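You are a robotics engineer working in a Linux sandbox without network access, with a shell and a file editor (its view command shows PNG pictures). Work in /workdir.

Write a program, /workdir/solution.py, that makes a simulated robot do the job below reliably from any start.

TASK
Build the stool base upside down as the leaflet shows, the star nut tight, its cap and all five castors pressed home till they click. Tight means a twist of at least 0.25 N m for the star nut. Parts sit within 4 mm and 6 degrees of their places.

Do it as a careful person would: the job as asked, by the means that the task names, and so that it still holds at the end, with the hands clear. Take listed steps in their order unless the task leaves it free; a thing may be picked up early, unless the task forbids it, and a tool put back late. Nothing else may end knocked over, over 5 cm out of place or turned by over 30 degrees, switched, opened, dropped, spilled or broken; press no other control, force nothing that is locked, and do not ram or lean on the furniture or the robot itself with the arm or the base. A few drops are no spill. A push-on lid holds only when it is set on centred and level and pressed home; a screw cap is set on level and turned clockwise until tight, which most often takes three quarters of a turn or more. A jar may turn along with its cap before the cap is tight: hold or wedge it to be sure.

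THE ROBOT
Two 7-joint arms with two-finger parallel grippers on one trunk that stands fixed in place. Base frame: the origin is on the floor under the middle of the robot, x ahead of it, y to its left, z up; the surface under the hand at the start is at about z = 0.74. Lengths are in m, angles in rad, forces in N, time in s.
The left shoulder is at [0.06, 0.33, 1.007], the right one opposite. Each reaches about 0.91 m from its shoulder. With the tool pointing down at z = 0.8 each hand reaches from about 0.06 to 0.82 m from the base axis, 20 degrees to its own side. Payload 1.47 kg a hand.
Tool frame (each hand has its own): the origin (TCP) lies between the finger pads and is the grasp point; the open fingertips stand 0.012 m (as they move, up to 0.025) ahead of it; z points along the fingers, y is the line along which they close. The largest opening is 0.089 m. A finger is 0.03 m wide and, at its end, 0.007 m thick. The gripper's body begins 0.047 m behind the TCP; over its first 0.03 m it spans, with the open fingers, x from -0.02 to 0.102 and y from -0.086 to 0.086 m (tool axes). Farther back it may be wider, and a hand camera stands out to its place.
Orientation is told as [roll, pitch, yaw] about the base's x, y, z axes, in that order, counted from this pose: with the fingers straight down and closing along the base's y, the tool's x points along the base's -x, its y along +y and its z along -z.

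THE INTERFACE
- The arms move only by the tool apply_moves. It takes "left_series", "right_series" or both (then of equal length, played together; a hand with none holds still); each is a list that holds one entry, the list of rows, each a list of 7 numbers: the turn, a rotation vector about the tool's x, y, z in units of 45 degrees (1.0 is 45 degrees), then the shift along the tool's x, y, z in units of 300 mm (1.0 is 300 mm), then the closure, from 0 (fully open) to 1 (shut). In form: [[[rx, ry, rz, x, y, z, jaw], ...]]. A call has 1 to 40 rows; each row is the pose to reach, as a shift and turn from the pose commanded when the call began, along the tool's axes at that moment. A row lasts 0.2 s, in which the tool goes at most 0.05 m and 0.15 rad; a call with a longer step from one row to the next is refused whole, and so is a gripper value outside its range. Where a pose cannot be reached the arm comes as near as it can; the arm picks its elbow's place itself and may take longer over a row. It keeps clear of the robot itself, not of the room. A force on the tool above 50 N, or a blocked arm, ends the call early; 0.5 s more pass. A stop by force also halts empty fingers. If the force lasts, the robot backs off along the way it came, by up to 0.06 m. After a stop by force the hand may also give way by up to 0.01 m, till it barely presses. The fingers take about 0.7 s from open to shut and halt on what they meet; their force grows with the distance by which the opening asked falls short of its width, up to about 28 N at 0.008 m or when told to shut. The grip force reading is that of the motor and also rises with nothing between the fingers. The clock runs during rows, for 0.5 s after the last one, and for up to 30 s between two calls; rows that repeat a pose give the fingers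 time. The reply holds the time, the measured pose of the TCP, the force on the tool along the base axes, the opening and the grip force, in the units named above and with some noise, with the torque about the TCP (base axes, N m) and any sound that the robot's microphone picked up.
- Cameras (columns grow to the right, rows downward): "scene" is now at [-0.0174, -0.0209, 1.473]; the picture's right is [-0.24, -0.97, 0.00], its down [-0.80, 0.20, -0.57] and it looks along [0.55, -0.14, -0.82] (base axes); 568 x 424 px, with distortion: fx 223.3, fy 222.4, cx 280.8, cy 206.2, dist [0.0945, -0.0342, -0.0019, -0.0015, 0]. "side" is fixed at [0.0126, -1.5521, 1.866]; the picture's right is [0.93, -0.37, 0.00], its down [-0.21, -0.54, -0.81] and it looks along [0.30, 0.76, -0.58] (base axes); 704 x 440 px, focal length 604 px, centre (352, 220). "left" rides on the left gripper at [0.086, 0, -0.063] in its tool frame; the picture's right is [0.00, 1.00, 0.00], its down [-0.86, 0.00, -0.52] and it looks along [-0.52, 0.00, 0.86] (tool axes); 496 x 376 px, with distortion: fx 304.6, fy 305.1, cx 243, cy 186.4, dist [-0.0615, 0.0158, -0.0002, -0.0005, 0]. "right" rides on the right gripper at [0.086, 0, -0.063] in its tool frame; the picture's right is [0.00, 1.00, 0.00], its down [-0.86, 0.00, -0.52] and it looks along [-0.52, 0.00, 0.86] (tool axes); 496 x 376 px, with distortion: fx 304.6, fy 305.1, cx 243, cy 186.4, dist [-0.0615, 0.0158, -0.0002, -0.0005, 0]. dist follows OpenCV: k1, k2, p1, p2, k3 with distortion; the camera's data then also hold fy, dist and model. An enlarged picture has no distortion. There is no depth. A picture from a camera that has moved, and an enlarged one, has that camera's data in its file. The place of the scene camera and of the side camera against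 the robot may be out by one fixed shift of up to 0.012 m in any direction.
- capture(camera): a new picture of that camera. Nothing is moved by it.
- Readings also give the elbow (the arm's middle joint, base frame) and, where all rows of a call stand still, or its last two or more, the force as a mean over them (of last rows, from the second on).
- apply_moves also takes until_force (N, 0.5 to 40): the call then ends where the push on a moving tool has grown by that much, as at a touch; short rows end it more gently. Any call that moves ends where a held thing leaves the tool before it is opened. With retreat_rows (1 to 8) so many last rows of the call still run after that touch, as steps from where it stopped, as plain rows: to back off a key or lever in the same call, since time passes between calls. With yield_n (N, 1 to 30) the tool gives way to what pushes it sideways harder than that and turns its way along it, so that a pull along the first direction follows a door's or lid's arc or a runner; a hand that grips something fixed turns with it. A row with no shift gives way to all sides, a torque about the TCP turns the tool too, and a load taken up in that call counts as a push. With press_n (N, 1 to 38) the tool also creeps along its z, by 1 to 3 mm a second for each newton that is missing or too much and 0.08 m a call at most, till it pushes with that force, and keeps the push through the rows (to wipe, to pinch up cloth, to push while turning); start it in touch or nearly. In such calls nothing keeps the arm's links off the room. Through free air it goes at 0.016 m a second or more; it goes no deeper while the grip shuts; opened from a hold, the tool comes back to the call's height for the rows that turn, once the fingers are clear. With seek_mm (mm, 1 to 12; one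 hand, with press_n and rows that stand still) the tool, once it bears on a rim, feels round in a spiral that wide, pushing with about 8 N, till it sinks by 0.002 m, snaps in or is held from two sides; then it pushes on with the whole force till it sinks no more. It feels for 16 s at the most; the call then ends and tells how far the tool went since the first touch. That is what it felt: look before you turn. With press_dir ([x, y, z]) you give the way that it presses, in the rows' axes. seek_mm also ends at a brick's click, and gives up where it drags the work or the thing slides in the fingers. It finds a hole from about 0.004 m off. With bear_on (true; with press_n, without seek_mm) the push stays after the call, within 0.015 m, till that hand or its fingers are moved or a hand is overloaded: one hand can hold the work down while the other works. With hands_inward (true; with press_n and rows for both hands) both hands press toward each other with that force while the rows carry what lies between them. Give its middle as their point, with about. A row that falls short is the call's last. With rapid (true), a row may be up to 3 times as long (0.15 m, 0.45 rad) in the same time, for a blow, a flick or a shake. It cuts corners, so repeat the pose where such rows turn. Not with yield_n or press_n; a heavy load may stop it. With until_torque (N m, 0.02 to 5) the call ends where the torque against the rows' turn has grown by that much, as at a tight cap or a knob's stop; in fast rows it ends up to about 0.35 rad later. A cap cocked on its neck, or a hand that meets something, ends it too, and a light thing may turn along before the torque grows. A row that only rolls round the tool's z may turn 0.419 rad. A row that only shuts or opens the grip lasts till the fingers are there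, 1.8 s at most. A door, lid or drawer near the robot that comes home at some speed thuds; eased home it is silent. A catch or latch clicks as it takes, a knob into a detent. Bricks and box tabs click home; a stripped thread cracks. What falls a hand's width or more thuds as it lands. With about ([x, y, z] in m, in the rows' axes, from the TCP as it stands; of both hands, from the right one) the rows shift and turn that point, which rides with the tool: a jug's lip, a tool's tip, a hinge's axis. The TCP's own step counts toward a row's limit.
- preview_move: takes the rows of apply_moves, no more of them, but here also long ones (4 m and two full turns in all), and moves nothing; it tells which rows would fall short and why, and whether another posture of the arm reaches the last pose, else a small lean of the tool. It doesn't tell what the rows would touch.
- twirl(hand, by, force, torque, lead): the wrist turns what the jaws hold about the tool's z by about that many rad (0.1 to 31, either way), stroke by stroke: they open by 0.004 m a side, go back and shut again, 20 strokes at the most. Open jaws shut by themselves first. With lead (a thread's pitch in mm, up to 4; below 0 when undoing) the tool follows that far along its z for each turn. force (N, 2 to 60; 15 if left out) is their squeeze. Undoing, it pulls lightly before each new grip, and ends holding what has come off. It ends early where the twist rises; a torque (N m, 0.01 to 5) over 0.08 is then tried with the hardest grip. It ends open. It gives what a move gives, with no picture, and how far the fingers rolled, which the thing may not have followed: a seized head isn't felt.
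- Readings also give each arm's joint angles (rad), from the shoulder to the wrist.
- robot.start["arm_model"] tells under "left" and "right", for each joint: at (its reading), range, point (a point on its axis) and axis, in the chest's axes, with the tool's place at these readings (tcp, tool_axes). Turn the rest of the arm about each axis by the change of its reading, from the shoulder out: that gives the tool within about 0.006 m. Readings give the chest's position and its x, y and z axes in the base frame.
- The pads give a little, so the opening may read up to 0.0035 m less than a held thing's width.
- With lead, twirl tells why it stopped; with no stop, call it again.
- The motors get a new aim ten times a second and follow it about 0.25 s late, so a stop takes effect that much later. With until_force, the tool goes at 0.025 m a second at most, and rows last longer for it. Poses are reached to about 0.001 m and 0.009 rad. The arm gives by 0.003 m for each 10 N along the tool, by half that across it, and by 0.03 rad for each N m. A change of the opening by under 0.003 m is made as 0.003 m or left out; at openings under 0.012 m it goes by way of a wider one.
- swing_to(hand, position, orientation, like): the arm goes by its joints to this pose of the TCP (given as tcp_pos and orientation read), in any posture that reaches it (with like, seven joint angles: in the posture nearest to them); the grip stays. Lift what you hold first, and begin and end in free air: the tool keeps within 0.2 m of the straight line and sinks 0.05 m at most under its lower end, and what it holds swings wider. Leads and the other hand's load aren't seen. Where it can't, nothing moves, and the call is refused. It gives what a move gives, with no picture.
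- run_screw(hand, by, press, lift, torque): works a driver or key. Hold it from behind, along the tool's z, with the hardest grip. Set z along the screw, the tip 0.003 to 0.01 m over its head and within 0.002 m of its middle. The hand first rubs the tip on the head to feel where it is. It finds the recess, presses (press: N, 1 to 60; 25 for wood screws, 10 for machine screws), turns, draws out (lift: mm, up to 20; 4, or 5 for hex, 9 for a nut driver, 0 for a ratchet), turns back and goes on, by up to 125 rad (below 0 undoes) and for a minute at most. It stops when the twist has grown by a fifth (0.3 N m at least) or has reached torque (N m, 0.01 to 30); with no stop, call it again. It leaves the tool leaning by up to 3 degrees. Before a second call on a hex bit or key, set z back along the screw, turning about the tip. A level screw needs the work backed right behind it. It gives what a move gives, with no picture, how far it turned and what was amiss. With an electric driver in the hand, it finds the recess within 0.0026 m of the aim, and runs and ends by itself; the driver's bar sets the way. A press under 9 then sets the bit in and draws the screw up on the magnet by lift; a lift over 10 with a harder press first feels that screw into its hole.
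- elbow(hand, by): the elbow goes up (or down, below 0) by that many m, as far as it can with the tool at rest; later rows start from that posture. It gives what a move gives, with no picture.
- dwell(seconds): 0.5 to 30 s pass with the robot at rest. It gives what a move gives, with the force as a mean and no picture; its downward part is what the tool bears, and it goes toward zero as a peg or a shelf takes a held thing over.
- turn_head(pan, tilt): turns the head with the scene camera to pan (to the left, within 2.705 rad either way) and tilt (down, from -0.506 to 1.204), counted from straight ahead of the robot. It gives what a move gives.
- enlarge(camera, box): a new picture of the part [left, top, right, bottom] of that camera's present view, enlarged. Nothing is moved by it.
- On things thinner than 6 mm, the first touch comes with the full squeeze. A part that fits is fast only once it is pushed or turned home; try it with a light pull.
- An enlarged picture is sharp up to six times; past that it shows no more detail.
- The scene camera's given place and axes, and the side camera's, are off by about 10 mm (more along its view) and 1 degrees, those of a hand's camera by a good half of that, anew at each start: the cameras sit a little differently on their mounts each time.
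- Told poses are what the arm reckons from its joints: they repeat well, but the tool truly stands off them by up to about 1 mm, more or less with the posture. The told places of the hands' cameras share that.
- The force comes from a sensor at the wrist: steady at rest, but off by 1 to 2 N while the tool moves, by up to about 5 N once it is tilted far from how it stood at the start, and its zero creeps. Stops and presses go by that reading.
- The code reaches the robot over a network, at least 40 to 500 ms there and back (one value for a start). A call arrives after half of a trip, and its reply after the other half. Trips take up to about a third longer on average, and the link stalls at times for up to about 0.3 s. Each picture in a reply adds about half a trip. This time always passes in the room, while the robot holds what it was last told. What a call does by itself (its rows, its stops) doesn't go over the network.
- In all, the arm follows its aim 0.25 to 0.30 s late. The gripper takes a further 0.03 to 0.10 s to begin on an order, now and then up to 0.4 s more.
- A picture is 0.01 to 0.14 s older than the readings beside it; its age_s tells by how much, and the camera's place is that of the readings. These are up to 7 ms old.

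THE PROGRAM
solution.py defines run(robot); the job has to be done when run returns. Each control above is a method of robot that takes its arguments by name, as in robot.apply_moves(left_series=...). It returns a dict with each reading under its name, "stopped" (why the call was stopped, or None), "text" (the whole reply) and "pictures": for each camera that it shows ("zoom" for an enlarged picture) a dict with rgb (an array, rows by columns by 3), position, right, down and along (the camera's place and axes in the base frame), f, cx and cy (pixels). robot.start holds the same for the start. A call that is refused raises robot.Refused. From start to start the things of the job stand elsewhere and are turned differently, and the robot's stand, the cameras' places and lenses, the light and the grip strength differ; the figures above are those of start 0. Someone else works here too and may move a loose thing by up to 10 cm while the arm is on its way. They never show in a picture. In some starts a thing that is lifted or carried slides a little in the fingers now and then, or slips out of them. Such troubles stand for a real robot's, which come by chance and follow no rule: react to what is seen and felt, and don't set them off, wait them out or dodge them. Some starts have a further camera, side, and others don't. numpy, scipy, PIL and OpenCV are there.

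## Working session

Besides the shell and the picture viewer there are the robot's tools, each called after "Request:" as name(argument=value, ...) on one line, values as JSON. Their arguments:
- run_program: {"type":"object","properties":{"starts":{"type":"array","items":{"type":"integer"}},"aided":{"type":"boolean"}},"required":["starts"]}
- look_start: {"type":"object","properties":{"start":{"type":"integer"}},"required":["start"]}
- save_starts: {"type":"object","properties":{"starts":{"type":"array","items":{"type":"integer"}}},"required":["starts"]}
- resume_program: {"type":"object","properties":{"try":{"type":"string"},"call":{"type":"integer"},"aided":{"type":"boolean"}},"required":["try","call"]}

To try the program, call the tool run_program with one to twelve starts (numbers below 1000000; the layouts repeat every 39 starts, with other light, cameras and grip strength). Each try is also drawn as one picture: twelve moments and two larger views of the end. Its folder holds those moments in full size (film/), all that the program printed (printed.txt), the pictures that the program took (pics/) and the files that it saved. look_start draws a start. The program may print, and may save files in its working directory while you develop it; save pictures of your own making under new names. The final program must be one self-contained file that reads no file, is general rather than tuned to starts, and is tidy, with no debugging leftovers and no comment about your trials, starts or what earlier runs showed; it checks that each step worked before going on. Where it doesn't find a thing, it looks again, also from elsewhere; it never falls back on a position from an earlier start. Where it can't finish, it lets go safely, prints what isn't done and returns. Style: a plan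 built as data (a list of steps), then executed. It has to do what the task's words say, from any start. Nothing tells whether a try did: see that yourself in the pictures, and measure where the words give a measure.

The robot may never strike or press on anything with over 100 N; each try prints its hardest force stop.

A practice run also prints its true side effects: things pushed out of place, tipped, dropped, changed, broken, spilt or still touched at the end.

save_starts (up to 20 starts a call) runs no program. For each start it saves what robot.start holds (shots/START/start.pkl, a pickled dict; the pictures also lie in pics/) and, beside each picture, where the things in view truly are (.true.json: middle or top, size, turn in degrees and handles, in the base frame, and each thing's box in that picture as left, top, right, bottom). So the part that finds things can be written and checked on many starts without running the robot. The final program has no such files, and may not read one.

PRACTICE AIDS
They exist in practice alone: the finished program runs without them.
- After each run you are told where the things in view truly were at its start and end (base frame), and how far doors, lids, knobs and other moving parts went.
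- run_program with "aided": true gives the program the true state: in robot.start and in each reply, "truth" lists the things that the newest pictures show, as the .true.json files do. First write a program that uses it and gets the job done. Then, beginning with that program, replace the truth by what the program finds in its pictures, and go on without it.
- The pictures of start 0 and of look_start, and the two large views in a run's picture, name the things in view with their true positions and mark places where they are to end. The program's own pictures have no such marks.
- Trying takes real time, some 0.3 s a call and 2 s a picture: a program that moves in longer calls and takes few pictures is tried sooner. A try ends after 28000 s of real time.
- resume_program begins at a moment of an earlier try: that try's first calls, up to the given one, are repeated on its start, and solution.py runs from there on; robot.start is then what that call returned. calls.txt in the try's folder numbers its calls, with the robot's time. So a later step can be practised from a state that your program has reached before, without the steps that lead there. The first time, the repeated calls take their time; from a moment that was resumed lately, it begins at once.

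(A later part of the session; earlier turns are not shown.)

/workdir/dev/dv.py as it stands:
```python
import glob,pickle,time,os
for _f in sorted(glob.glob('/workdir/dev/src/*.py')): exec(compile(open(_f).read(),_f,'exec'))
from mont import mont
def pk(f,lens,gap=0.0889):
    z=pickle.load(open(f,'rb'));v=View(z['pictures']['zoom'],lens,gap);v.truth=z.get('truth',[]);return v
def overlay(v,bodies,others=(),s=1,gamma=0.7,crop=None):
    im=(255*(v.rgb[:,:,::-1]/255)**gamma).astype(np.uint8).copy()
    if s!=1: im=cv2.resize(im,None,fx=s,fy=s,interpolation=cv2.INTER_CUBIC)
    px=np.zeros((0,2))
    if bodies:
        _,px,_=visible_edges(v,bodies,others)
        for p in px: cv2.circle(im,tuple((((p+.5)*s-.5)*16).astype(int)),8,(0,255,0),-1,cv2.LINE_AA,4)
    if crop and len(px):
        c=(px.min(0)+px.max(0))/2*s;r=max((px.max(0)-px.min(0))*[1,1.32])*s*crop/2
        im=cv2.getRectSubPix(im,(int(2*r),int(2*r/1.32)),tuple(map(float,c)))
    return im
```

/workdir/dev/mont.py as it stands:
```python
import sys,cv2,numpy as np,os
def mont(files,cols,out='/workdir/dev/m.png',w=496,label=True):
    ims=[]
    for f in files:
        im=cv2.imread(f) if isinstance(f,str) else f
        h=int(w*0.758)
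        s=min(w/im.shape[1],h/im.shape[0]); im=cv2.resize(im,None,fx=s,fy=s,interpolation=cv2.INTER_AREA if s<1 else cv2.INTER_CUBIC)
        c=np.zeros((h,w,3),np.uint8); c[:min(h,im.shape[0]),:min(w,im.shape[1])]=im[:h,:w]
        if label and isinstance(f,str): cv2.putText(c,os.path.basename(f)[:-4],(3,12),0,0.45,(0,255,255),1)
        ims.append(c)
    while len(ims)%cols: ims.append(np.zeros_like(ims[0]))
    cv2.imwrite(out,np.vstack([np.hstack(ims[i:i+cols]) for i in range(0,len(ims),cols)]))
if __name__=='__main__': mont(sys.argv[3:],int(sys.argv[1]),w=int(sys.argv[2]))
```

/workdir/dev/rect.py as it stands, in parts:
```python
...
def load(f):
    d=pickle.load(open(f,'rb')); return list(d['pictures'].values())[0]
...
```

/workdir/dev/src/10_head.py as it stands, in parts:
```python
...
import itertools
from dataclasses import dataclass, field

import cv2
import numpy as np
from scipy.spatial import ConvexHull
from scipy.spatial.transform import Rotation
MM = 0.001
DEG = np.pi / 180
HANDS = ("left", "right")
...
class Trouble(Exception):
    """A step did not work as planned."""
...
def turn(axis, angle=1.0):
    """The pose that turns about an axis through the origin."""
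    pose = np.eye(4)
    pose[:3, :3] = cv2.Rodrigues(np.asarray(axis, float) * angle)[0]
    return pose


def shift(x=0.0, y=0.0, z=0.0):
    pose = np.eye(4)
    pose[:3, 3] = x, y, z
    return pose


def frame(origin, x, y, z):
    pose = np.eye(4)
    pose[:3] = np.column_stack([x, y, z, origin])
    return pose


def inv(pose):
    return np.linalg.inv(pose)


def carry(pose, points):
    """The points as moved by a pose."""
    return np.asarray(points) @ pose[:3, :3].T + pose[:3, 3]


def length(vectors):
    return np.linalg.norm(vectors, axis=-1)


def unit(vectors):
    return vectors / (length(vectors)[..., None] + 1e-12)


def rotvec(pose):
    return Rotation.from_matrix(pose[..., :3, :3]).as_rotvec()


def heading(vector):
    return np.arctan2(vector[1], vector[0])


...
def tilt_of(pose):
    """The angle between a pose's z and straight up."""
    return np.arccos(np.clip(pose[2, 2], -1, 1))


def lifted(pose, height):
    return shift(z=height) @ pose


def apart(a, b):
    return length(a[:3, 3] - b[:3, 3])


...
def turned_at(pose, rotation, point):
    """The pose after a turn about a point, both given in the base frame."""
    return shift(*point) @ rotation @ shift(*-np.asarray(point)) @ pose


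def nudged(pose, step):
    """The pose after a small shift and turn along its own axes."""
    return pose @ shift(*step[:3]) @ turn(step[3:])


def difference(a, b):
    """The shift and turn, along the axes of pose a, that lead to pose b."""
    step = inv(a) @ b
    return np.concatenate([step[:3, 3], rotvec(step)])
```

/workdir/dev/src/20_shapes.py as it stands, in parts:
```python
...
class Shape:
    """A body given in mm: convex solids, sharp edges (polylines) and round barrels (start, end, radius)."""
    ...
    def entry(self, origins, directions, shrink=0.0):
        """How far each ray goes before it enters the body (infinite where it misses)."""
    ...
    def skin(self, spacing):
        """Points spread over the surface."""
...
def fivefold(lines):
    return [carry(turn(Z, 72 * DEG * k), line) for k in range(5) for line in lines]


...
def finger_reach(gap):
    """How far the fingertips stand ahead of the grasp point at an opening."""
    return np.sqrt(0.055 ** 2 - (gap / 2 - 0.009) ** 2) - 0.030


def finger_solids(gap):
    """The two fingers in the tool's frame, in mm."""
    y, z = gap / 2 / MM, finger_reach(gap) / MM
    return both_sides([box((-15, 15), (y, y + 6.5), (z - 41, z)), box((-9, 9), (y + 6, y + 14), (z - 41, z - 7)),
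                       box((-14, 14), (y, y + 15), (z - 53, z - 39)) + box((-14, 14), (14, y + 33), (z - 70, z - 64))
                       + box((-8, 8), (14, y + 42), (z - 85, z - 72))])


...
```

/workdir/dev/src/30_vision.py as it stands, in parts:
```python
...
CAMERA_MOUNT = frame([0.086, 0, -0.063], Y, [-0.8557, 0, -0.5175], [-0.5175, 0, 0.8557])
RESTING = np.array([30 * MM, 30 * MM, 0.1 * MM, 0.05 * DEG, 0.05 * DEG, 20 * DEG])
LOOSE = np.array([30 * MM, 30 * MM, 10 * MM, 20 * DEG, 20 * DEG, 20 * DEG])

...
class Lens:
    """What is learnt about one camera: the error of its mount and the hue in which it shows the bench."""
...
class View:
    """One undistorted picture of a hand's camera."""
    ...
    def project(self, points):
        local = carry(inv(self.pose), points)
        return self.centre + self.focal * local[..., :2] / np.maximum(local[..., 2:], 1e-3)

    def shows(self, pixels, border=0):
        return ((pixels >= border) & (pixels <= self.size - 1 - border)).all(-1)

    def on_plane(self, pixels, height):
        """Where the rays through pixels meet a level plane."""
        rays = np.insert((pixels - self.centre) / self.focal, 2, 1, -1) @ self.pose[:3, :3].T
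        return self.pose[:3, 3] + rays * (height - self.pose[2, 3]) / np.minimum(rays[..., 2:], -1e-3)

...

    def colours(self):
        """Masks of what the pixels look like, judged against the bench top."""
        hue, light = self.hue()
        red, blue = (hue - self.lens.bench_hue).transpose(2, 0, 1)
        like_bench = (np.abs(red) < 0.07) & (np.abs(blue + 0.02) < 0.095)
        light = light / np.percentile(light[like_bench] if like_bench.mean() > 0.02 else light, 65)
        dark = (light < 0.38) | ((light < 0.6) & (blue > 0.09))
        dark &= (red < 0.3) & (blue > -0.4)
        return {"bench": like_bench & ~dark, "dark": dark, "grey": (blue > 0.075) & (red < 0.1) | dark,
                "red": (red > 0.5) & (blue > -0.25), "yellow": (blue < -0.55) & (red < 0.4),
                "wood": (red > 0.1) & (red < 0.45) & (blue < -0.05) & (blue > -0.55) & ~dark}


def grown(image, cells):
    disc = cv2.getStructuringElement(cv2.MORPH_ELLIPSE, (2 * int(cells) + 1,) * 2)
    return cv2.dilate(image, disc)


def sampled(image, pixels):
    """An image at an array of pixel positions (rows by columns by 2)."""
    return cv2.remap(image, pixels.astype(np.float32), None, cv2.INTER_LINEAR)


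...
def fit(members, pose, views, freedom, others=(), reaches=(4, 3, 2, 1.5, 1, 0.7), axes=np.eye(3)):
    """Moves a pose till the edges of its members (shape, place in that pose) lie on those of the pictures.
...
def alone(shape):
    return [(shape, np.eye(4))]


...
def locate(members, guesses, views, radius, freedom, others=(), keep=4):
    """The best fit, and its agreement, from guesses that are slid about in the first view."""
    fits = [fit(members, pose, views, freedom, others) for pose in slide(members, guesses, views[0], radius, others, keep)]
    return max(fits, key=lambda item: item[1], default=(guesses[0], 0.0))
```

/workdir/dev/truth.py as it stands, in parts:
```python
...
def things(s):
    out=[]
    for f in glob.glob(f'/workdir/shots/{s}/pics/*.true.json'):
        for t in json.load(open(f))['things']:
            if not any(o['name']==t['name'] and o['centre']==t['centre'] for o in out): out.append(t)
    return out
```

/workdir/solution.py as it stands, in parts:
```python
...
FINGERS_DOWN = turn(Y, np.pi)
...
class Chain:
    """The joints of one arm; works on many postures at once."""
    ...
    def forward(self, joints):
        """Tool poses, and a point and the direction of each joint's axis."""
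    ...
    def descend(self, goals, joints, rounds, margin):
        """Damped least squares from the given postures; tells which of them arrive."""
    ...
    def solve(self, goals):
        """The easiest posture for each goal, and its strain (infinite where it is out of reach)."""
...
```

View /workdir/dev/m.png

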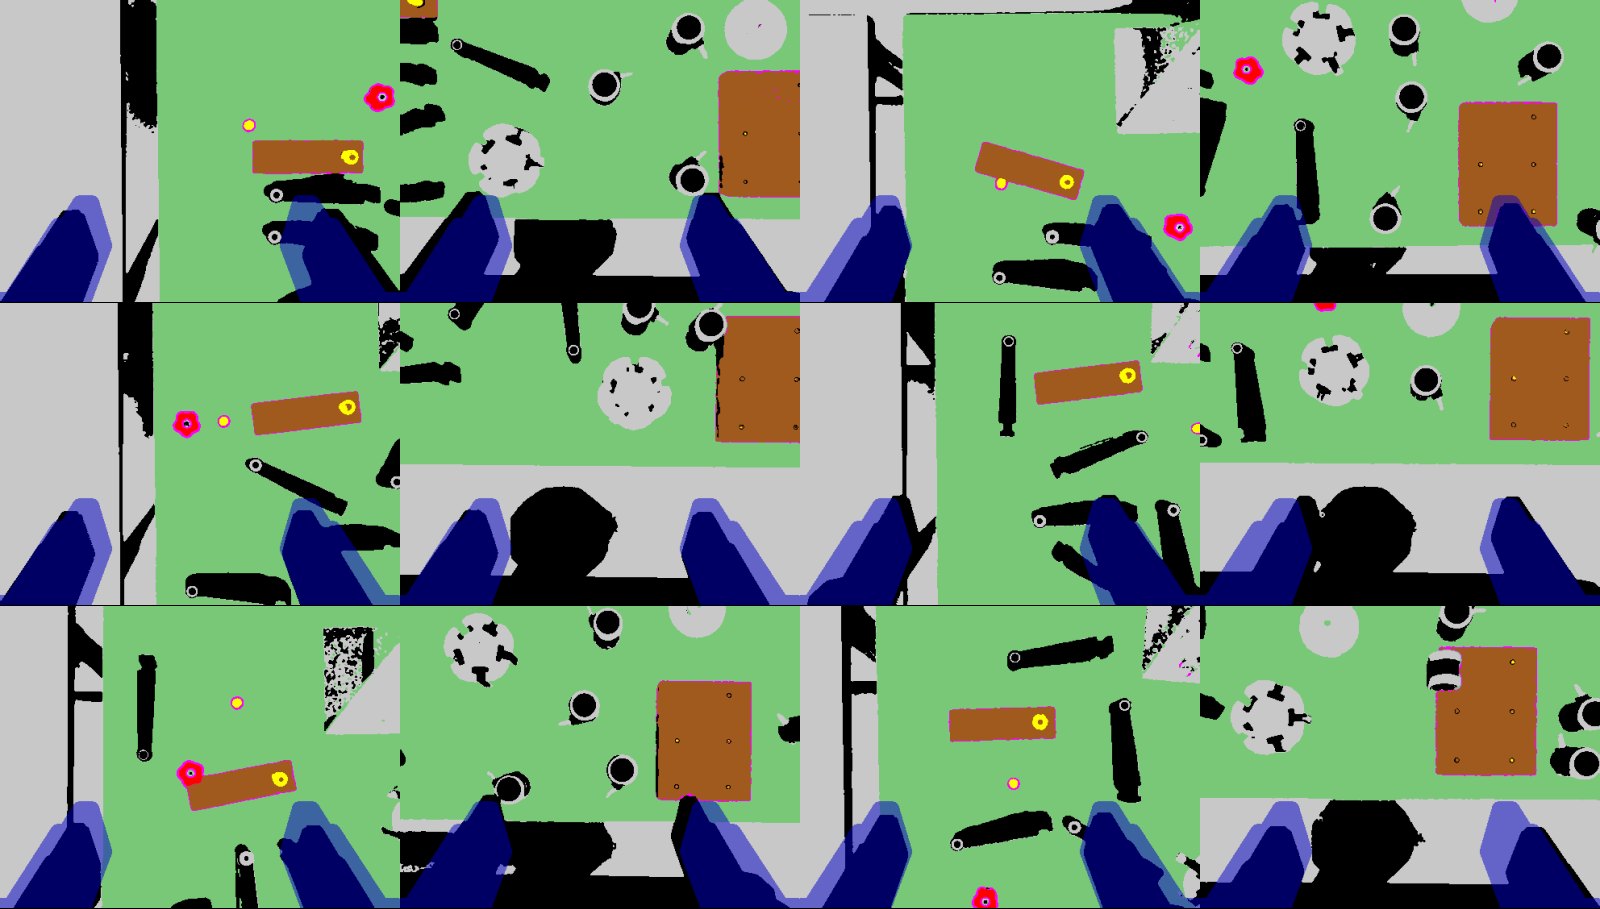

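```bash
cd /workdir/dev; cat > src/35_bench.py <<'E'
# ---------------------------------------------------------------------------------------------- bench

CELL = 2 * MM
GRID_ORIGIN = np.array([0.10, -0.90])
GRID = GRID_ORIGIN + CELL * np.stack(np.mgrid[:520, :830], -1)
UPRIGHT, UPSIDE_DOWN = np.eye(4), turn(X, np.pi)
ON_SIDE, ON_OTHER_SIDE = turn(X, 90 * DEG), turn(X, -90 * DEG)


@dataclass(eq=False)
class Kind:
    """A sort of thing: how it looks from above, and the ways it can rest on a level top."""
    name: str
    shape: Shape
    count: int
    colour: str
    patch: tuple            # length and width of its colour patch, in mm; one number for a disc
    patch_height: float
    rests: tuple = (UPRIGHT,)
    period: float = 360     # it looks the same after this turn about its z, in degrees (0: after any)
    loose: bool = True      # one of the job's parts, which the hands may move

    def resting(self, rest, x, y, level, yaw):
        """The pose in one of its rests, with its middle over x, y."""
        pose = turn(Z, yaw) @ rest
        middle = carry(pose, self.shape.middle if self.name != "castor" else np.zeros(3))
        if self.period < 360 and abs(rest[2, 2]) > 0.99:
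            middle = np.zeros(3)
        return shift(x - middle[0], y - middle[1], level - carry(pose, self.shape.corners)[:, 2].min()) @ pose

    def yaws(self, rest, step):
        period = self.period if abs(rest[2, 2]) > 0.99 else 360
        return np.arange(0, max(period, 1), step) * DEG


KINDS = {kind.name: kind for kind in [
    Kind("leaflet", LEAFLET, 1, "grey", (80, 420), 0.0, loose=False),
    Kind("hub", HUB, 1, "grey", (112,), 0.038, period=72),
    Kind("plate", PLATE, 1, "grey", (106,), 0.005, (UPRIGHT, UPSIDE_DOWN), period=0),
    Kind("leg", LEG, 5, "dark", (172, 24), 0.026, (UPRIGHT, ON_SIDE, ON_OTHER_SIDE, UPSIDE_DOWN)),
    Kind("castor", CASTOR, 5, "grey", (48,), 0.040, (ON_SIDE, ON_OTHER_SIDE)),
    Kind("nut", NUT, 1, "red", (38,), 0.014, (UPRIGHT, UPSIDE_DOWN), period=72),
    Kind("washer", WASHER, 1, "yellow", (28,), 0.020, period=0),
    Kind("cap", CAP, 1, "yellow", (16,), 0.012, (UPRIGHT, UPSIDE_DOWN, ON_SIDE), period=0),
    Kind("block", BLOCK, 1, "wood", (210, 160), 0.028, loose=False),
    Kind("peg board", PEG_BOARD, 1, "wood", (190, 56), 0.008, loose=False)]}


@dataclass(eq=False)
class Thing:
    kind: Kind
    pose: np.ndarray
    place: np.ndarray = None    # its pose in the hub's frame, once it is fitted

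    @property
    def body(self):
        return self.kind.shape, self.pose

    @property
    def middle(self):
        return carry(self.pose, self.kind.shape.middle)


def cells(points):
    """Grid indices of points."""
    index = np.round((np.asarray(points)[..., :2] - GRID_ORIGIN) / CELL).astype(int)
    return np.clip(index[..., 0], 0, GRID.shape[0] - 1), np.clip(index[..., 1], 0, GRID.shape[1] - 1)


def footprint(bodies, grow=0.0):
    mask = np.zeros(GRID.shape[:2], np.uint8)
    for shape, pose in bodies:
        for solid in shape.solids:
            cv2.fillConvexPoly(mask, cv2.convexHull(np.column_stack(cells(carry(pose, solid))[::-1])), 1)
    return grown(mask, round(grow / CELL)) > 0


def relief(bodies, level):
    """The height of the top of the bodies over each cell of the grid."""
    heights = np.full(GRID.shape[:2], level, np.float32)
    for shape, pose in bodies:
        under = footprint([(shape, pose)])
        origins = carry(inv(pose), np.insert(GRID[under], 2, 2.0, 1))
        heights[under] = np.maximum(heights[under], 2.0 - shape.entry(origins, -pose[2:3, :3], -0.5 * MM))
    return heights


def evidence(views, colour, height, hidden_by=(), finger_margin=6):
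    """For each cell, the share of the views that show this colour at that height; steep views count most."""
    votes, weights = np.zeros((2, *GRID.shape[:2]), np.float32)
    for view in views:
        pixels = view.project(np.insert(GRID, 2, height, 2))
        clear = ~(view.covered([view.fingers], finger_margin) | view.covered(hidden_by, 3 * MM * view.focal / 0.4))
        slant = length(GRID - view.pose[:2, 3]) / (view.pose[2, 3] - height)
        weight = sampled(clear.astype(np.float32), pixels) / (1 + slant ** 2) ** 3
        votes += weight * sampled(view.colours()[colour].astype(np.float32), pixels)
        weights += weight
    return votes / (weights + 0.003)


def patch_kernel(patch, yaw):
    """Weights that answer with 1 to a patch of this size and heading that stands free."""
    half = np.array(patch) / 2
    span = int((length(half) + 12) * MM / CELL)
    offsets = np.stack(np.mgrid[-span:span + 1, -span:span + 1], -1) * CELL / MM @ turn(Z, yaw)[:2, :2]
    outside = length(offsets) - half[0] if len(patch) == 1 else (np.abs(offsets) - half).max(-1)
    inner, ring = outside <= 0, (outside > 3) & (outside < 11)
    return (inner / inner.sum() - 0.7 * ring / ring.sum()).astype(np.float32)


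def patches(votes, patch, count):
    """The places (x, y, heading) where the votes form such a patch, best first."""
    yaws = np.arange(0, 180, 3 if len(patch) == 2 else 180) * DEG
    scores, headings = np.full(votes.shape, -1, np.float32), np.zeros(votes.shape)
    for yaw in yaws:
        score = cv2.filter2D(votes, -1, patch_kernel(patch, yaw), borderType=cv2.BORDER_CONSTANT)
        headings[score > scores] = yaw
        scores = np.maximum(scores, score)
    found = []
    while len(found) < count and scores.max() > 0.35:
        best = np.unravel_index(scores.argmax(), scores.shape)
        found.append((*GRID[best], headings[best]))
        offsets = np.abs((GRID - GRID[best]) @ turn(Z, headings[best])[:2, :2]) / MM
        scores[(offsets[..., 0] < 0.85 * patch[0]) & (offsets[..., 1] < patch[-1])] = -1
    return found


def learn_bench_hue(views, level):
    """The commonest hue in front of the robot."""
    pixels = np.stack(np.meshgrid(np.arange(0, views[0].size[0], 4), np.arange(0, views[0].size[1] * 2 // 3, 4)), -1)
    hues = []
    for view in views:
        ahead = (np.abs(view.on_plane(pixels, level)[..., :2] - [0.56, -0.08]) < [0.18, 0.45]).all(-1)
        hues.append(view.hue()[0][pixels[..., 1], pixels[..., 0]][ahead])
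    hues = np.vstack(hues)
    hue = np.median(hues, 0)
    for radius in (0.1, 0.06, 0.04, 0.04):
        hue = hues[length(hues - hue) < radius].mean(0)
    return hue


def facing(views, point, count=3):
    """Those of the views that show a point best."""
    def slant(view):
        pixel = view.project(point)
        column, row = np.clip(pixel, 0, view.size - 1).astype(int)
        hidden = not view.shows(pixel, 12) or view.covered([view.fingers], 20)[row, column]
        return length(unit(point - view.pose[:3, 3])[:2]) + 0.5 * (not view.shows(pixel, 45)) + 10 * hidden

    ranked = sorted(views, key=slant)
    return ranked[:1] + [view for view in ranked[1:count] if slant(view) < 10]


class Bench:
    """The bench top and what is on it."""

    def __init__(self, level):
        self.level = level
        self.top = np.ones(GRID.shape[:2], bool)
        self.things = []

    def all(self, name):
        return [thing for thing in self.things if thing.kind.name == name]

    @property
    def hub(self):
        return self.all("hub")[0]

    def assembly(self):
        """The hub and what is fitted to it."""
        return [thing for thing in self.things if thing.place is not None]

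    def move_assembly(self, pose):
        for thing in self.assembly():
            thing.pose = pose @ thing.place

    def bodies(self, *but):
        return [thing.body for thing in self.things if thing not in but]

    def find_top(self, views, finger_margin):
        bare = evidence(views, "bench", self.level, finger_margin=finger_margin) > 0.4
        bare = cv2.morphologyEx(bare.astype(np.uint8), cv2.MORPH_OPEN, np.ones((5, 5), np.uint8))
        _, labels, stats, _ = cv2.connectedComponentsWithStats(bare)
        largest = np.argwhere(labels == 1 + stats[1:, cv2.CC_STAT_AREA].argmax())[:, ::-1].astype(np.int32)
        corners = cv2.boxPoints(cv2.minAreaRect(largest)).round().astype(np.int32)
        self.top = cv2.fillConvexPoly(np.zeros_like(bare), corners, 1) > 0

    def find_leaflet(self, views, finger_margin):
        """The leaflet's foot is a long straight border with bare bench before it and none behind."""
        covered = 1 - evidence(views, "bench", self.level, finger_margin=finger_margin)
        span = int(0.24 / CELL)
        offsets = np.stack(np.mgrid[-span:span + 1, -span:span + 1], -1) * CELL
        best = (0.0, None)
        for yaw in np.arange(-30, 31, 1.5) * DEG:
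            depth, side = (offsets @ turn(Z, yaw)[:2, :2]).transpose(2, 0, 1)
            foot = (depth > 0) & (depth < 0.03) & (np.abs(side) < 0.21)
            before = (depth > -0.02) & (depth < 0.02) & (np.abs(side) < 0.23) & ~foot
            scores = cv2.filter2D(covered, -1, (foot / foot.sum() - before / before.sum()).astype(np.float32))
            scores[grown((~self.top).astype(np.uint8), 0.05 / CELL) > 0] = 0
            if scores.max() > best[0]:
                x, y = GRID[np.unravel_index(scores.argmax(), scores.shape)]
                best = scores.max(), shift(x, y, self.level) @ turn(Z, yaw)
        return [Thing(KINDS["leaflet"], best[1])] if best[0] > 0.5 else []

    def supports(self, x, y):
        """The levels on which a thing at x, y may rest: the bench, and a board that lies there."""
        boards = [t for t in self.things if t.kind.colour == "wood" and footprint([t.body], 0.012)[cells([x, y])]]
        return [self.level] + [self.level + board.kind.shape.corners[:, 2].max() for board in boards]

    def guesses(self, kind, x, y, yaws=None, step=8):
        """Poses for a thing seen at x, y: in each of its rests, on each support."""
        levels = self.supports(x, y) + [self.level + 18.3 * MM] * (kind.name == "washer")
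        return [kind.resting(rest, x, y, level, yaw) for rest in kind.rests for level in levels
                for yaw in (kind.yaws(rest, step) if yaws is None else yaws)]

    def find(self, kind, views, finger_margin=6):
        """Adds the things of a kind that the views show, as many as are missing."""
        missing = kind.count - len(self.all(kind.name))
        if missing < 1:
            return
        if kind.name == "leaflet":
            self.things += self.find_leaflet(views, finger_margin)
            return
        known = [thing.body for thing in self.things if thing.kind.colour != "wood"]
        hiding = [thing.body for thing in self.things if thing.kind.colour == "wood"] * (kind.colour == "wood")
        votes = evidence(views, kind.colour, self.level + kind.patch_height, known + hiding, finger_margin)
        votes *= grown(self.top.astype(np.uint8), 0.012 / CELL)
        found = []
        for x, y, yaw in patches(votes, kind.patch, missing + (kind.name == "hub")):
            if not kind.loose:
                found.append((kind.resting(UPRIGHT, x, y, self.level, yaw), 1.0))
                continue
            yaws = yaw + np.array([-3, 0, 3, 177, 180, 183]) * DEG if len(kind.patch) == 2 else None
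            near = facing(views, np.array([x, y, self.level + kind.patch_height]), 1 if finger_margin > 6 else 3)
            freedom = LOOSE * [1, 1, 1, 0.02, 0.02, 1] if finger_margin > 6 else RESTING
            found.append(locate(alone(kind.shape), self.guesses(kind, x, y, yaws), near,
                                0.008 + 0.4 * kind.patch[-1] * MM * (finger_margin > 6), freedom, known))
            print("   found", kind.name, np.round(found[-1][0][:3, 3], 4), round(found[-1][1], 2))
        self.things += [Thing(kind, pose) for pose, _ in sorted(found, key=lambda item: -item[1])[:missing]]


def calibrate(views, poses, level):
    """The mount error of a camera, and the hub's true pose, from the poses in which its views show the hub."""
    marks = np.array([[0, 0, 38], [50, 0, 38], [-50, 0, 38], [0, 50, 38], [0, -50, 38]]) * MM
    seen = [carry(inv(view.pose) @ pose, marks) for view, pose in zip(views, poses)]

    def unpack(values):
        return nudged(np.eye(4), values[:6]), shift(*values[6:9]) @ turn(Z, values[9])

    def misses(values):
        error, hub = unpack(values)
        rows = []
        for view, points in zip(views, seen):
            miss = carry(inv(view.told @ error) @ hub, marks) - points
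            distance, ray = length(points[0]), unit(points[0])
            rows.append((miss - 0.7 * np.outer(miss @ ray, ray)).ravel() / (0.15 * MM + 0.001 * distance))
        return np.concatenate(rows + [values[:3] / 0.012, values[3:6] / (1.2 * DEG), [(values[8] - level) / 0.004]])

    start = np.concatenate([np.zeros(6), poses[-1][:3, 3], [heading(poses[-1][:3, 0])]])
    values = least_squares(misses, start, loss="soft_l1", x_scale=0.01).x
    worst = np.sqrt((misses(values)[:-7].reshape(len(views), -1) ** 2).mean(1))
    return *unpack(values), worst


E
sed -i 's/^from scipy.spatial import ConvexHull/from scipy.optimize import least_squares\nfrom scipy.spatial import ConvexHull/' src/10_head.py
cat > t.py <<'E'
from dv import *
import sys
out=[]
for D in sorted(glob.glob('../runs/007*'))+['../runs/006_start5']:
    t0=time.time();V={}
    for h in HANDS:
        lens=Lens();V[h]=[pk(f,lens) for f in sorted(glob.glob(D+f'/s_{h}*.pkl'))];lens.bench_hue=learn_bench_hue(V[h],0.74)
    A=V['left']+V['right'];B=Bench(0.74);B.find_top(A,25)
    for k in('leaflet','hub'): B.find(KINDS[k],A,25)
    print(D,time.time()-t0,B.things[0].pose[:2,3],heading(B.things[0].pose[:3,0])/DEG)
    for h in HANDS:
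        vs=[];ps=[]
        for v in V[h]:
            if not v.shows(v.project(B.hub.middle),20): continue
            p,a=locate(alone(HUB),[lifted(B.hub.pose,z)@turn(Z,y*DEG) for z in(-.012,0,.012) for y in(-3,0,3)],[v],0.035,LOOSE*[1,1,1,.03,.03,1])
            if a>0.5: vs.append(v);ps.append(p)
        if vs:
            e,hub,w=calibrate(vs,ps,0.74);V[h][0].lens.error=e;print(h,len(vs),(difference(np.eye(4),e)*1000).round(1),hub[:3,3].round(4),w.round(1))
    B.things=[]
    for k in KINDS.values(): B.find(k,A)
    print(time.time()-t0)
    im=np.clip((relief(B.bodies(),0.74)-0.74)*2500+B.top*60,0,255).astype(np.uint8)[::-1,::-1];out.append(cv2.cvtColor(im,cv2.COLOR_GRAY2BGR))
mont(out,4,w=400)
E
python3 t.py > t.log; grep -v "found [lc][ea][gs]" t.log | head -50; grep "found leg" t.log | awk '{printf "%s ",$NF}'; echo; grep "found castor" t.log | awk '{printf "%s ",$NF}'
```

```text
   found hub [ 0.4041 -0.0296  0.7405] 0.74
   found hub [ 0.6408 -0.4499  0.7367] 0.16
../runs/007_start0 3.2247939109802246 [ 0.756 -0.264] 4.5
left 1 [ 0.  -0.   9.1 -0.1 -1.3 -0. ] [ 0.4064 -0.0296  0.7408] [0.]
right 1 [ 0.  -0.   0.7  4.5 -2.  -0. ] [ 0.406  -0.0288  0.7401] [0.1]
   found hub [ 0.4062 -0.0295  0.7401] 0.72
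   found hub [ 0.6334 -0.4607  0.74  ] 0.15
   found plate [ 0.6374 -0.46    0.7529] 0.52
   found nut [0.7912 0.083  0.74  ] 0.51
   found washer [0.6891 0.1394 0.7584] 0.55
   found cap [0.7424 0.3098 0.74  ] 0.57
16.538305521011353
   found hub [ 0.6049 -0.0541  0.7415] 0.77
   found hub [ 0.7055 -0.349   0.7345] 0.19
../runs/007_start10 3.127236843109131 [ 0.728 -0.028] 1.5
left 2 [-0.3 -0.  -3.1 -0.2  2.5  8. ] [ 0.603  -0.0576  0.7399] [0.3 0.2]
right 2 [ 0.5  0.   0.4 -1.1  5.8  0.9] [ 0.6044 -0.0567  0.74  ] [0.1 0.1]
   found hub [ 0.6041 -0.0569  0.74  ] 0.64
   found hub [ 0.7034 -0.3545  0.74  ] 0.14
   found plate [ 0.7043 -0.3503  0.753 ] 0.52
   found nut [0.5597 0.0751 0.7401] 0.6
   found washer [0.6423 0.2757 0.7584] 0.76
   found cap [0.6387 0.3893 0.74  ] 0.47
17.557787895202637
   found hub [ 0.52   -0.2424  0.7409] 0.82
   found hub [ 0.7515 -0.2611  0.7346] 0.18
../runs/007_start14 3.175997257232666 [ 0.848 -0.142] 0.0
right 4 [-2.4 -2.9  1.  -6.4 -5.5 -6.7] [ 0.5203 -0.2367  0.74  ] [0.3 1.4 0.3 0.5]
   found hub [ 0.5203 -0.2368  0.7401] 0.78
   found hub [ 0.772  -0.2684  0.74  ] 0.12
   found plate [ 0.768 -0.267  0.74 ] 0.54
   found nut [0.7533 0.4138 0.7401] 0.49
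   found washer [0.7792 0.1366 0.7585] 0.55
   found cap [0.7574 0.3499 0.74  ] 0.58
17.467782258987427
   found hub [ 0.5587 -0.0737  0.7299] 0.71
   found hub [ 0.6901 -0.2277  0.723 ] 0.17
../runs/007_start16 3.1260132789611816 [ 0.852 -0.092] -3.0
left 2 [-1.   0.  -9.5 -3.8 -3.9  7.5] [ 0.5602 -0.0687  0.7394] [0.3 0.3]
right 2 [ -0.1  -0.1 -10.7  -6.9  -0.6  -3. ] [ 0.556  -0.0729  0.7391] [0.1 0.1]
   found hub [ 0.556  -0.0731  0.7399] 0.49
   found hub [ 0.679  -0.2453  0.74  ] 0.13
   found plate [ 0.6832 -0.2422  0.74  ] 0.57
   found nut [ 0.6966 -0.0495  0.74  ] 0.4
   found washer [0.8335 0.1702 0.7583] 0.76
   found cap [0.7405 0.0359 0.74  ] 0.35
17.12190294265747
   found hub [0.5955 0.0182 0.7441] 0.84
   found hub [ 0.6956 -0.3649  0.7315] 0.15
../runs/007_start2 3.1836743354797363 [ 0.748 -0.038] 1.5
0.54 0.5 0.68 0.4 0.39 0.53 0.55 0.71 0.52 0.47 0.59 0.57 0.58 0.49 0.57 0.71 0.7 0.78 0.54 0.65 0.52 0.78 0.37 0.59 0.59 0.72 0.7 0.65 0.61 0.65 0.61 0.64 0.46 0.6 0.57 
0.58 0.44 0.44 0.66 0.47 0.42 0.39 0.54 0.55 0.6 0.65 0.61 0.55 0.58 0.56 0.62 0.6 0.65 0.52 0.56 0.57 0.61 0.61 0.46 0.46 0.45 0.4 0.4 0.18 0.33 0.56 0.51 0.45 0.4 0.16 
```

View /workdir/dev/m.png

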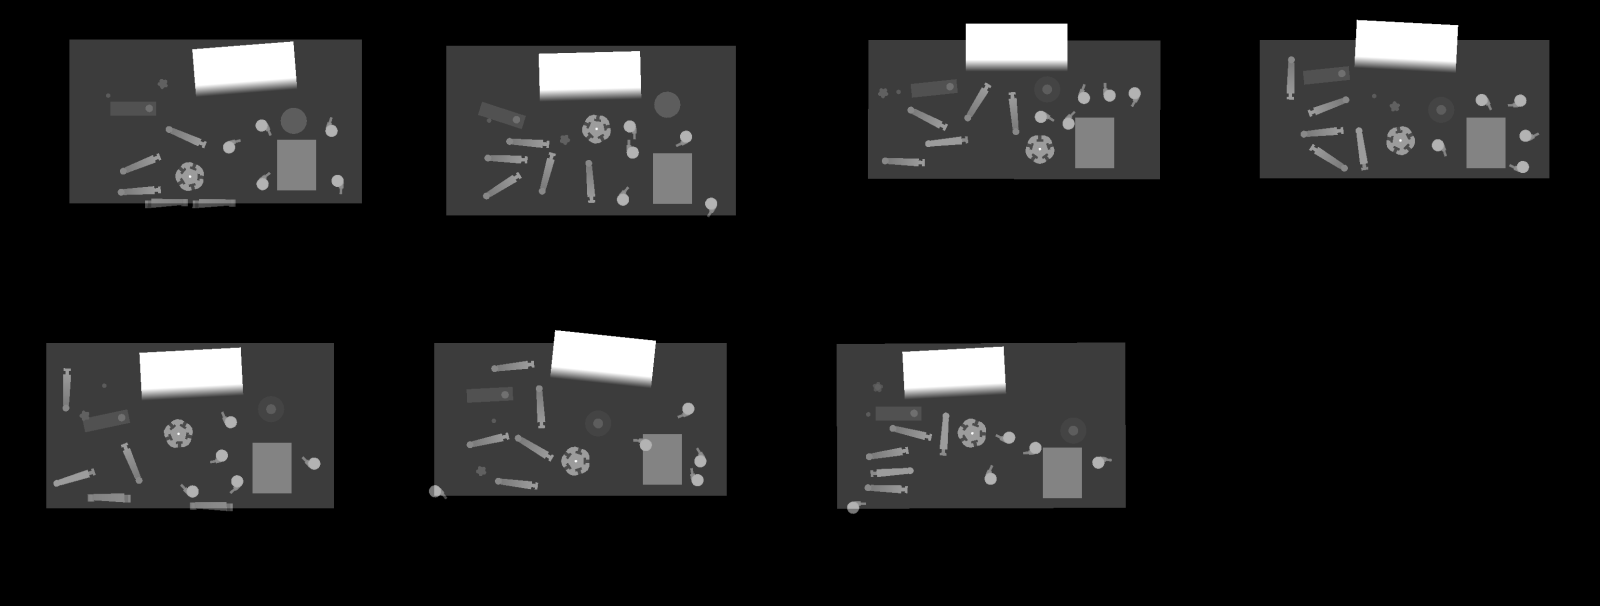

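```bash
cd /workdir/dev; python3 - <<'E'
import re
p='src/35_bench.py';s=open(p).read()
s=s.replace('''def patches(votes, patch, count):
    """The places (x, y, heading) where the votes form such a patch, best first."""''','''def patches(votes, patch, count, allowed):
    """The places (x, y, heading, score) where the votes form such a patch, best first."""''')
s=s.replace('''    found = []
    while len(found) < count and scores.max() > 0.35:''','''    scores[~allowed] = -1
    found = []
    while len(found) < count and scores.max() > 0.3:''')
s=s.replace("found.append((*GRID[best], headings[best]))","found.append((*GRID[best], headings[best], scores[best]))")
a=s.index("    def find(self, kind");b=s.index("def calibrate(")
s=s[:a]+'''    def find(self, kind, views, calibrated=True):
        """Adds the things of a kind that the views show, as many as are missing."""
        missing, margin = kind.count - len(self.all(kind.name)), 8 if calibrated else 25
        if missing < 1:
            return
        if kind.name == "leaflet":
            self.things += self.find_leaflet(views, margin)
            return
        known = [thing.body for thing in self.things if thing.kind.colour != "wood" or kind.colour == "wood"]
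        votes = evidence(views, kind.colour, self.level + kind.patch_height, known, margin)
        found = []
        for x, y, yaw, score in patches(votes, kind.patch, missing + 2 * kind.loose, self.inside(0.004)):
            if not kind.loose:
                found.append((score, kind.resting(UPRIGHT, x, y, self.level, yaw)))
                continue
            yaws = yaw + np.array([-3, 0, 3, 177, 180, 183]) * DEG if len(kind.patch) == 2 else None
            near = facing(views, np.array([x, y, self.level + kind.patch_height]), 3 if calibrated else 1)
            pose, agreement = locate(alone(kind.shape), self.guesses(kind, x, y, yaws), near,
                                     0.012 if calibrated else 0.04, RESTING if calibrated else LEVEL, known)
            found.append((score + agreement * (3 if kind.name == "hub" else 1) - 0.25, pose))
        for score, pose in sorted(found, key=lambda item: -item[0]):
            thing = Thing(kind, pose)
            rivals = [other for other in self.all(kind.name) if length(other.middle - thing.middle) < 0.03]
            debug("found", kind.name, thing.middle.round(4), round(score, 2), round(tilt_of(pose) / DEG))
            if score > 0.4 and not rivals and len(self.all(kind.name)) < kind.count:
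                self.things.append(thing)

    def inside(self, margin):
        """The cells that lie this far inside the edge of the bench top."""
        return room_in(self.top) > margin


'''+s[b:]
s=s.replace("scores[grown((~self.top).astype(np.uint8), 0.05 / CELL) > 0] = 0","scores[~self.inside(0.05)] = 0")
s=s.replace('''def relief(bodies''','''def room_in(mask):
    """How far each cell lies from the nearest one outside the mask."""
    return cv2.distanceTransform(mask.astype(np.uint8), cv2.DIST_L2, 5) * CELL


def relief(bodies''')
s=s.replace("view.colours()[colour]","view.colours[colour]")
open(p,'w').write(s)
p='src/30_vision.py';s=open(p).read()
s=s.replace("    def colours(self):","    @cached_property\n    def colours(self):")
s=s.replace("LOOSE = np.array","LEVEL = np.array([30 * MM, 30 * MM, 20 * MM, 0.6 * DEG, 0.6 * DEG, 20 * DEG])\nLOOSE = np.array")
s=s.replace('"yellow": (blue < -0.55) & (red < 0.4)','"yellow": (blue < -0.45 - 0.8 * np.maximum(red - 0.1, 0)) & (red < 0.4)')
open(p,'w').write(s)
p='src/10_head.py';s=open(p).read()
s=s.replace("from dataclasses import dataclass, field\n","from dataclasses import dataclass, field\nfrom functools import cached_property, lru_cache\n")
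open(p,'w').write(s)
E
cat > src/45_hands.py <<'E'
WIDEST = 0.0889
CRUISE = 0.105      # a hand and its load cross the bench at least this high over it


@lru_cache(maxsize=None)
def hand_points(gap_mm):
    """Points on the fingers at this opening, and on the rest of the hand, in the tool's frame."""
    solids = finger_solids(gap_mm * MM)
    fingers = Shape(solids[:2] + solids[3:5]).skin(3.5 * MM)
    return fingers, np.vstack([Shape([solids[2], solids[5]]).skin(8 * MM), Shape(HAND_SOLIDS).skin(14 * MM)])


@lru_cache(maxsize=None)
def skin_of(shape):
    return shape.skin(5 * MM)


def tool_at(position, yaw, lean=0.0):
    """A tool pose with the camera on the side of yaw; lean tips the fingers from straight down toward that side."""
    return shift(*position) @ turn(Z, yaw + np.pi) @ FINGERS_DOWN @ turn(Y, lean)


def camera_on(point, distance, yaw, lean):
    """The tool pose that aims its camera at a point."""
    tool = tool_at([0, 0, 0], yaw, lean)
    camera = tool @ CAMERA_MOUNT
    return shift(*np.asarray(point) - distance * camera[:3, 2] - camera[:3, 3]) @ tool


class Terrain:
    """Heights over the bench, as they are and spread sideways, for telling what a hand would meet."""
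    SPREADS = (0, 2, 4, 6, 10, 24, 64)

    def __init__(self, bench, *but):
        heights = relief(bench.bodies(*but), bench.level)
        for leaflet in bench.all("leaflet"):
            heights[GRID[..., 0] > carry(leaflet.pose, LEAFLET.corners)[:, 0].max()] = 2.0
        self.maps = {spread: grown(heights, spread * MM / CELL) if spread < 20 else
                     cv2.dilate(heights, np.ones((spread + 1,) * 2, np.uint8)) for spread in self.SPREADS}

    def headroom(self, poses, points, spreads):
        """For each spread and pose, how high the lowest of the points is over the terrain."""
        poses = np.asarray(poses, np.float32)
        moved = points.astype(np.float32) @ poses[:, :3, :3].transpose(0, 2, 1) + poses[:, None, :3, 3]
        index = cells(moved)
        return np.array([(moved[..., 2] - self.maps[spread][index]).min(1) for spread in spreads])

    def crowding(self, poses, gaps):
        """A cost for the hand in each pose, with its fingers at all these openings; infinite where it collides."""
        fingers, rest = (np.vstack(points) for points in zip(*(hand_points(round(gap / MM)) for gap in gaps)))
        tight = self.headroom(poses, fingers, (2, 4, 6, 10)) < 1.0 * MM
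        near = self.headroom(poses, rest, (4, 10, 24))
        cost = np.array([2.0, 0.6, 0.25]) @ tight[1:] + 0.8 * (near[1] < 8 * MM) + 0.2 * (near[2] < 12 * MM)
        return np.where(tight[0] | (near[0] < 4 * MM), np.inf, cost)

    def arm_clear(self, chain, joints):
        """Whether forearm and wrist stay off the terrain in each posture."""
        _, points, _ = chain.forward(joints)
        shares = np.linspace(0, 1, 5)[:, None]
        links = np.concatenate([points[:, None, a] * (1 - shares) + points[:, None, b] * shares
                                for a, b in ((3, 5), (5, 6))], 1)
        return (links[..., 2] - 0.06 > self.maps[64][cells(links)]).all(1)


class Arm:
    """One arm with its gripper and camera."""

    def __init__(self, robot, name, readings):
        self.robot, self.name, self.readings = robot, name, readings
        self.side = 1 if name == "left" else -1
        self.chain, self.lens = Chain(robot.start, name), Lens()
        self.pose = self.told_pose()
        self.jaw = 0.0
        self.load, self.hold = None, None       # the thing in the fingers, and its pose in the tool's frame
        self.rest = tool_at([0.28, 0.56 * self.side, 1.06], 0.3 * self.side, 20 * DEG)

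    def read(self, key):
        return np.array(self.readings[f"{self.name}_{key}"])

    @property
    def gap(self):
        return float(self.read("finger_gap"))

    def told_pose(self):
        pose = shift(*self.read("tcp_pos"))
        pose[:3, :3] = Rotation.from_euler("xyz", self.read("orientation")).as_matrix()
        return pose @ FINGERS_DOWN

    def call(self, control, goal=None, **arguments):
        """Runs a control of the robot.  The pose asked for is kept as the tool's pose if the tool got there."""
        try:
            reply = getattr(self.robot, control)(**arguments)
        except self.robot.Refused as refusal:
            raise Trouble(f"the robot refused {control}: {refusal}") from refusal
        self.readings.update(reply)
        told = self.told_pose()
        miss = np.ones(6) if goal is None or reply["stopped"] else difference(goal, told)
        self.pose = goal if length(miss[:3]) < 1.3 * MM and length(miss[3:]) < 0.015 else told
        if self.load:
            self.load.pose = self.pose @ self.hold
        debug_call(self, control, arguments, reply)
        return reply

    def move(self, goal, stride=0.04, settle=1, **options):
        """A straight move, at so many metres a row."""
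        step = difference(self.pose, goal)
        count = int(np.clip(np.ceil(max(length(step[:3]) / stride, length(step[3:]) / 0.12)), 1, 40 - settle))
        scale = np.concatenate([step[3:] / (45 * DEG), step[:3] / 0.3])
        rows = [[*(scale * min(k / count, 1)).tolist(), self.jaw] for k in range(1, count + settle + 1)]
        return self.call("apply_moves", goal, **{f"{self.name}_series": [rows]}, **options)

    def glide(self, goal, stride=0.04, settle=1):
        """A straight move through free air."""
        reply = self.move(goal, stride, settle)
        if reply["stopped"] or apart(self.pose, goal) > 4 * MM:
            raise Trouble(f"the {self.name} hand did not get where it was sent ({reply['stopped']})")

    def set_gap(self, gap):
        self.jaw = float(np.clip(1 - gap / WIDEST, 0, 1))
        return self.move(self.pose)

    def look(self, point=None, radius=0.0):
        """A picture, enlarged about a point so that it still shows a radius round it."""
        start = self.robot.start["pictures"][self.name]
        size = np.array(start["rgb"].shape[1::-1], float)
        corner, extent = np.zeros(2), size
        if point is not None:
            local = carry(inv(self.pose @ CAMERA_MOUNT @ self.lens.error), point)
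            depth = max(local[2], 0.03)
            extent = size * np.clip(2 * start["f"] * radius / depth / size[1], 0.25, 1)
            corner = np.clip([start["cx"], start["cy"]] + start["f"] * local[:2] / depth - extent / 2, 0, size - extent)
        try:
            reply = self.robot.enlarge(camera=self.name, box=np.concatenate([corner, corner + extent]).round().tolist())
        except self.robot.Refused as refusal:
            raise Trouble(f"the robot refused a picture: {refusal}") from refusal
        view = View(reply["pictures"]["zoom"], self.lens, self.gap)
        debug_look(self, view, reply)
        self.pose = view.tool
        if self.load:
            self.load.pose = self.pose @ self.hold
        return view

    def bulk(self):
        """Points on the hand and its load, in the tool's frame."""
        points = list(hand_points(round(self.gap / MM / 4) * 4))
        return np.vstack(points + ([carry(self.hold, skin_of(self.load.kind.shape))] if self.load else []))

    def reach(self, goals, terrain, rise=0.0):
        """The posture and the strain for each goal, which the hand is to leave again straight upward."""
        goals = np.asarray(goals)
        joints, strain = self.chain.solve(goals)
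        strain[~terrain.arm_clear(self.chain, joints)] = np.inf
        if rise:
            above, arrived = self.chain.descend(shift(z=rise) @ goals, joints, 10, 0.08)
            strain = np.where(arrived, np.maximum(strain, self.chain.strain(above)), np.inf)
        return joints, strain

    def swing(self, goal, joints):
        angles = Rotation.from_matrix((goal @ FINGERS_DOWN)[:3, :3]).as_euler("xyz")
        reply = self.call("swing_to", None, hand=self.name, position=goal[:3, 3].tolist(),
                          orientation=angles.tolist(), like=joints.tolist())
        if reply["stopped"] or apart(self.pose, goal) > 6 * MM:
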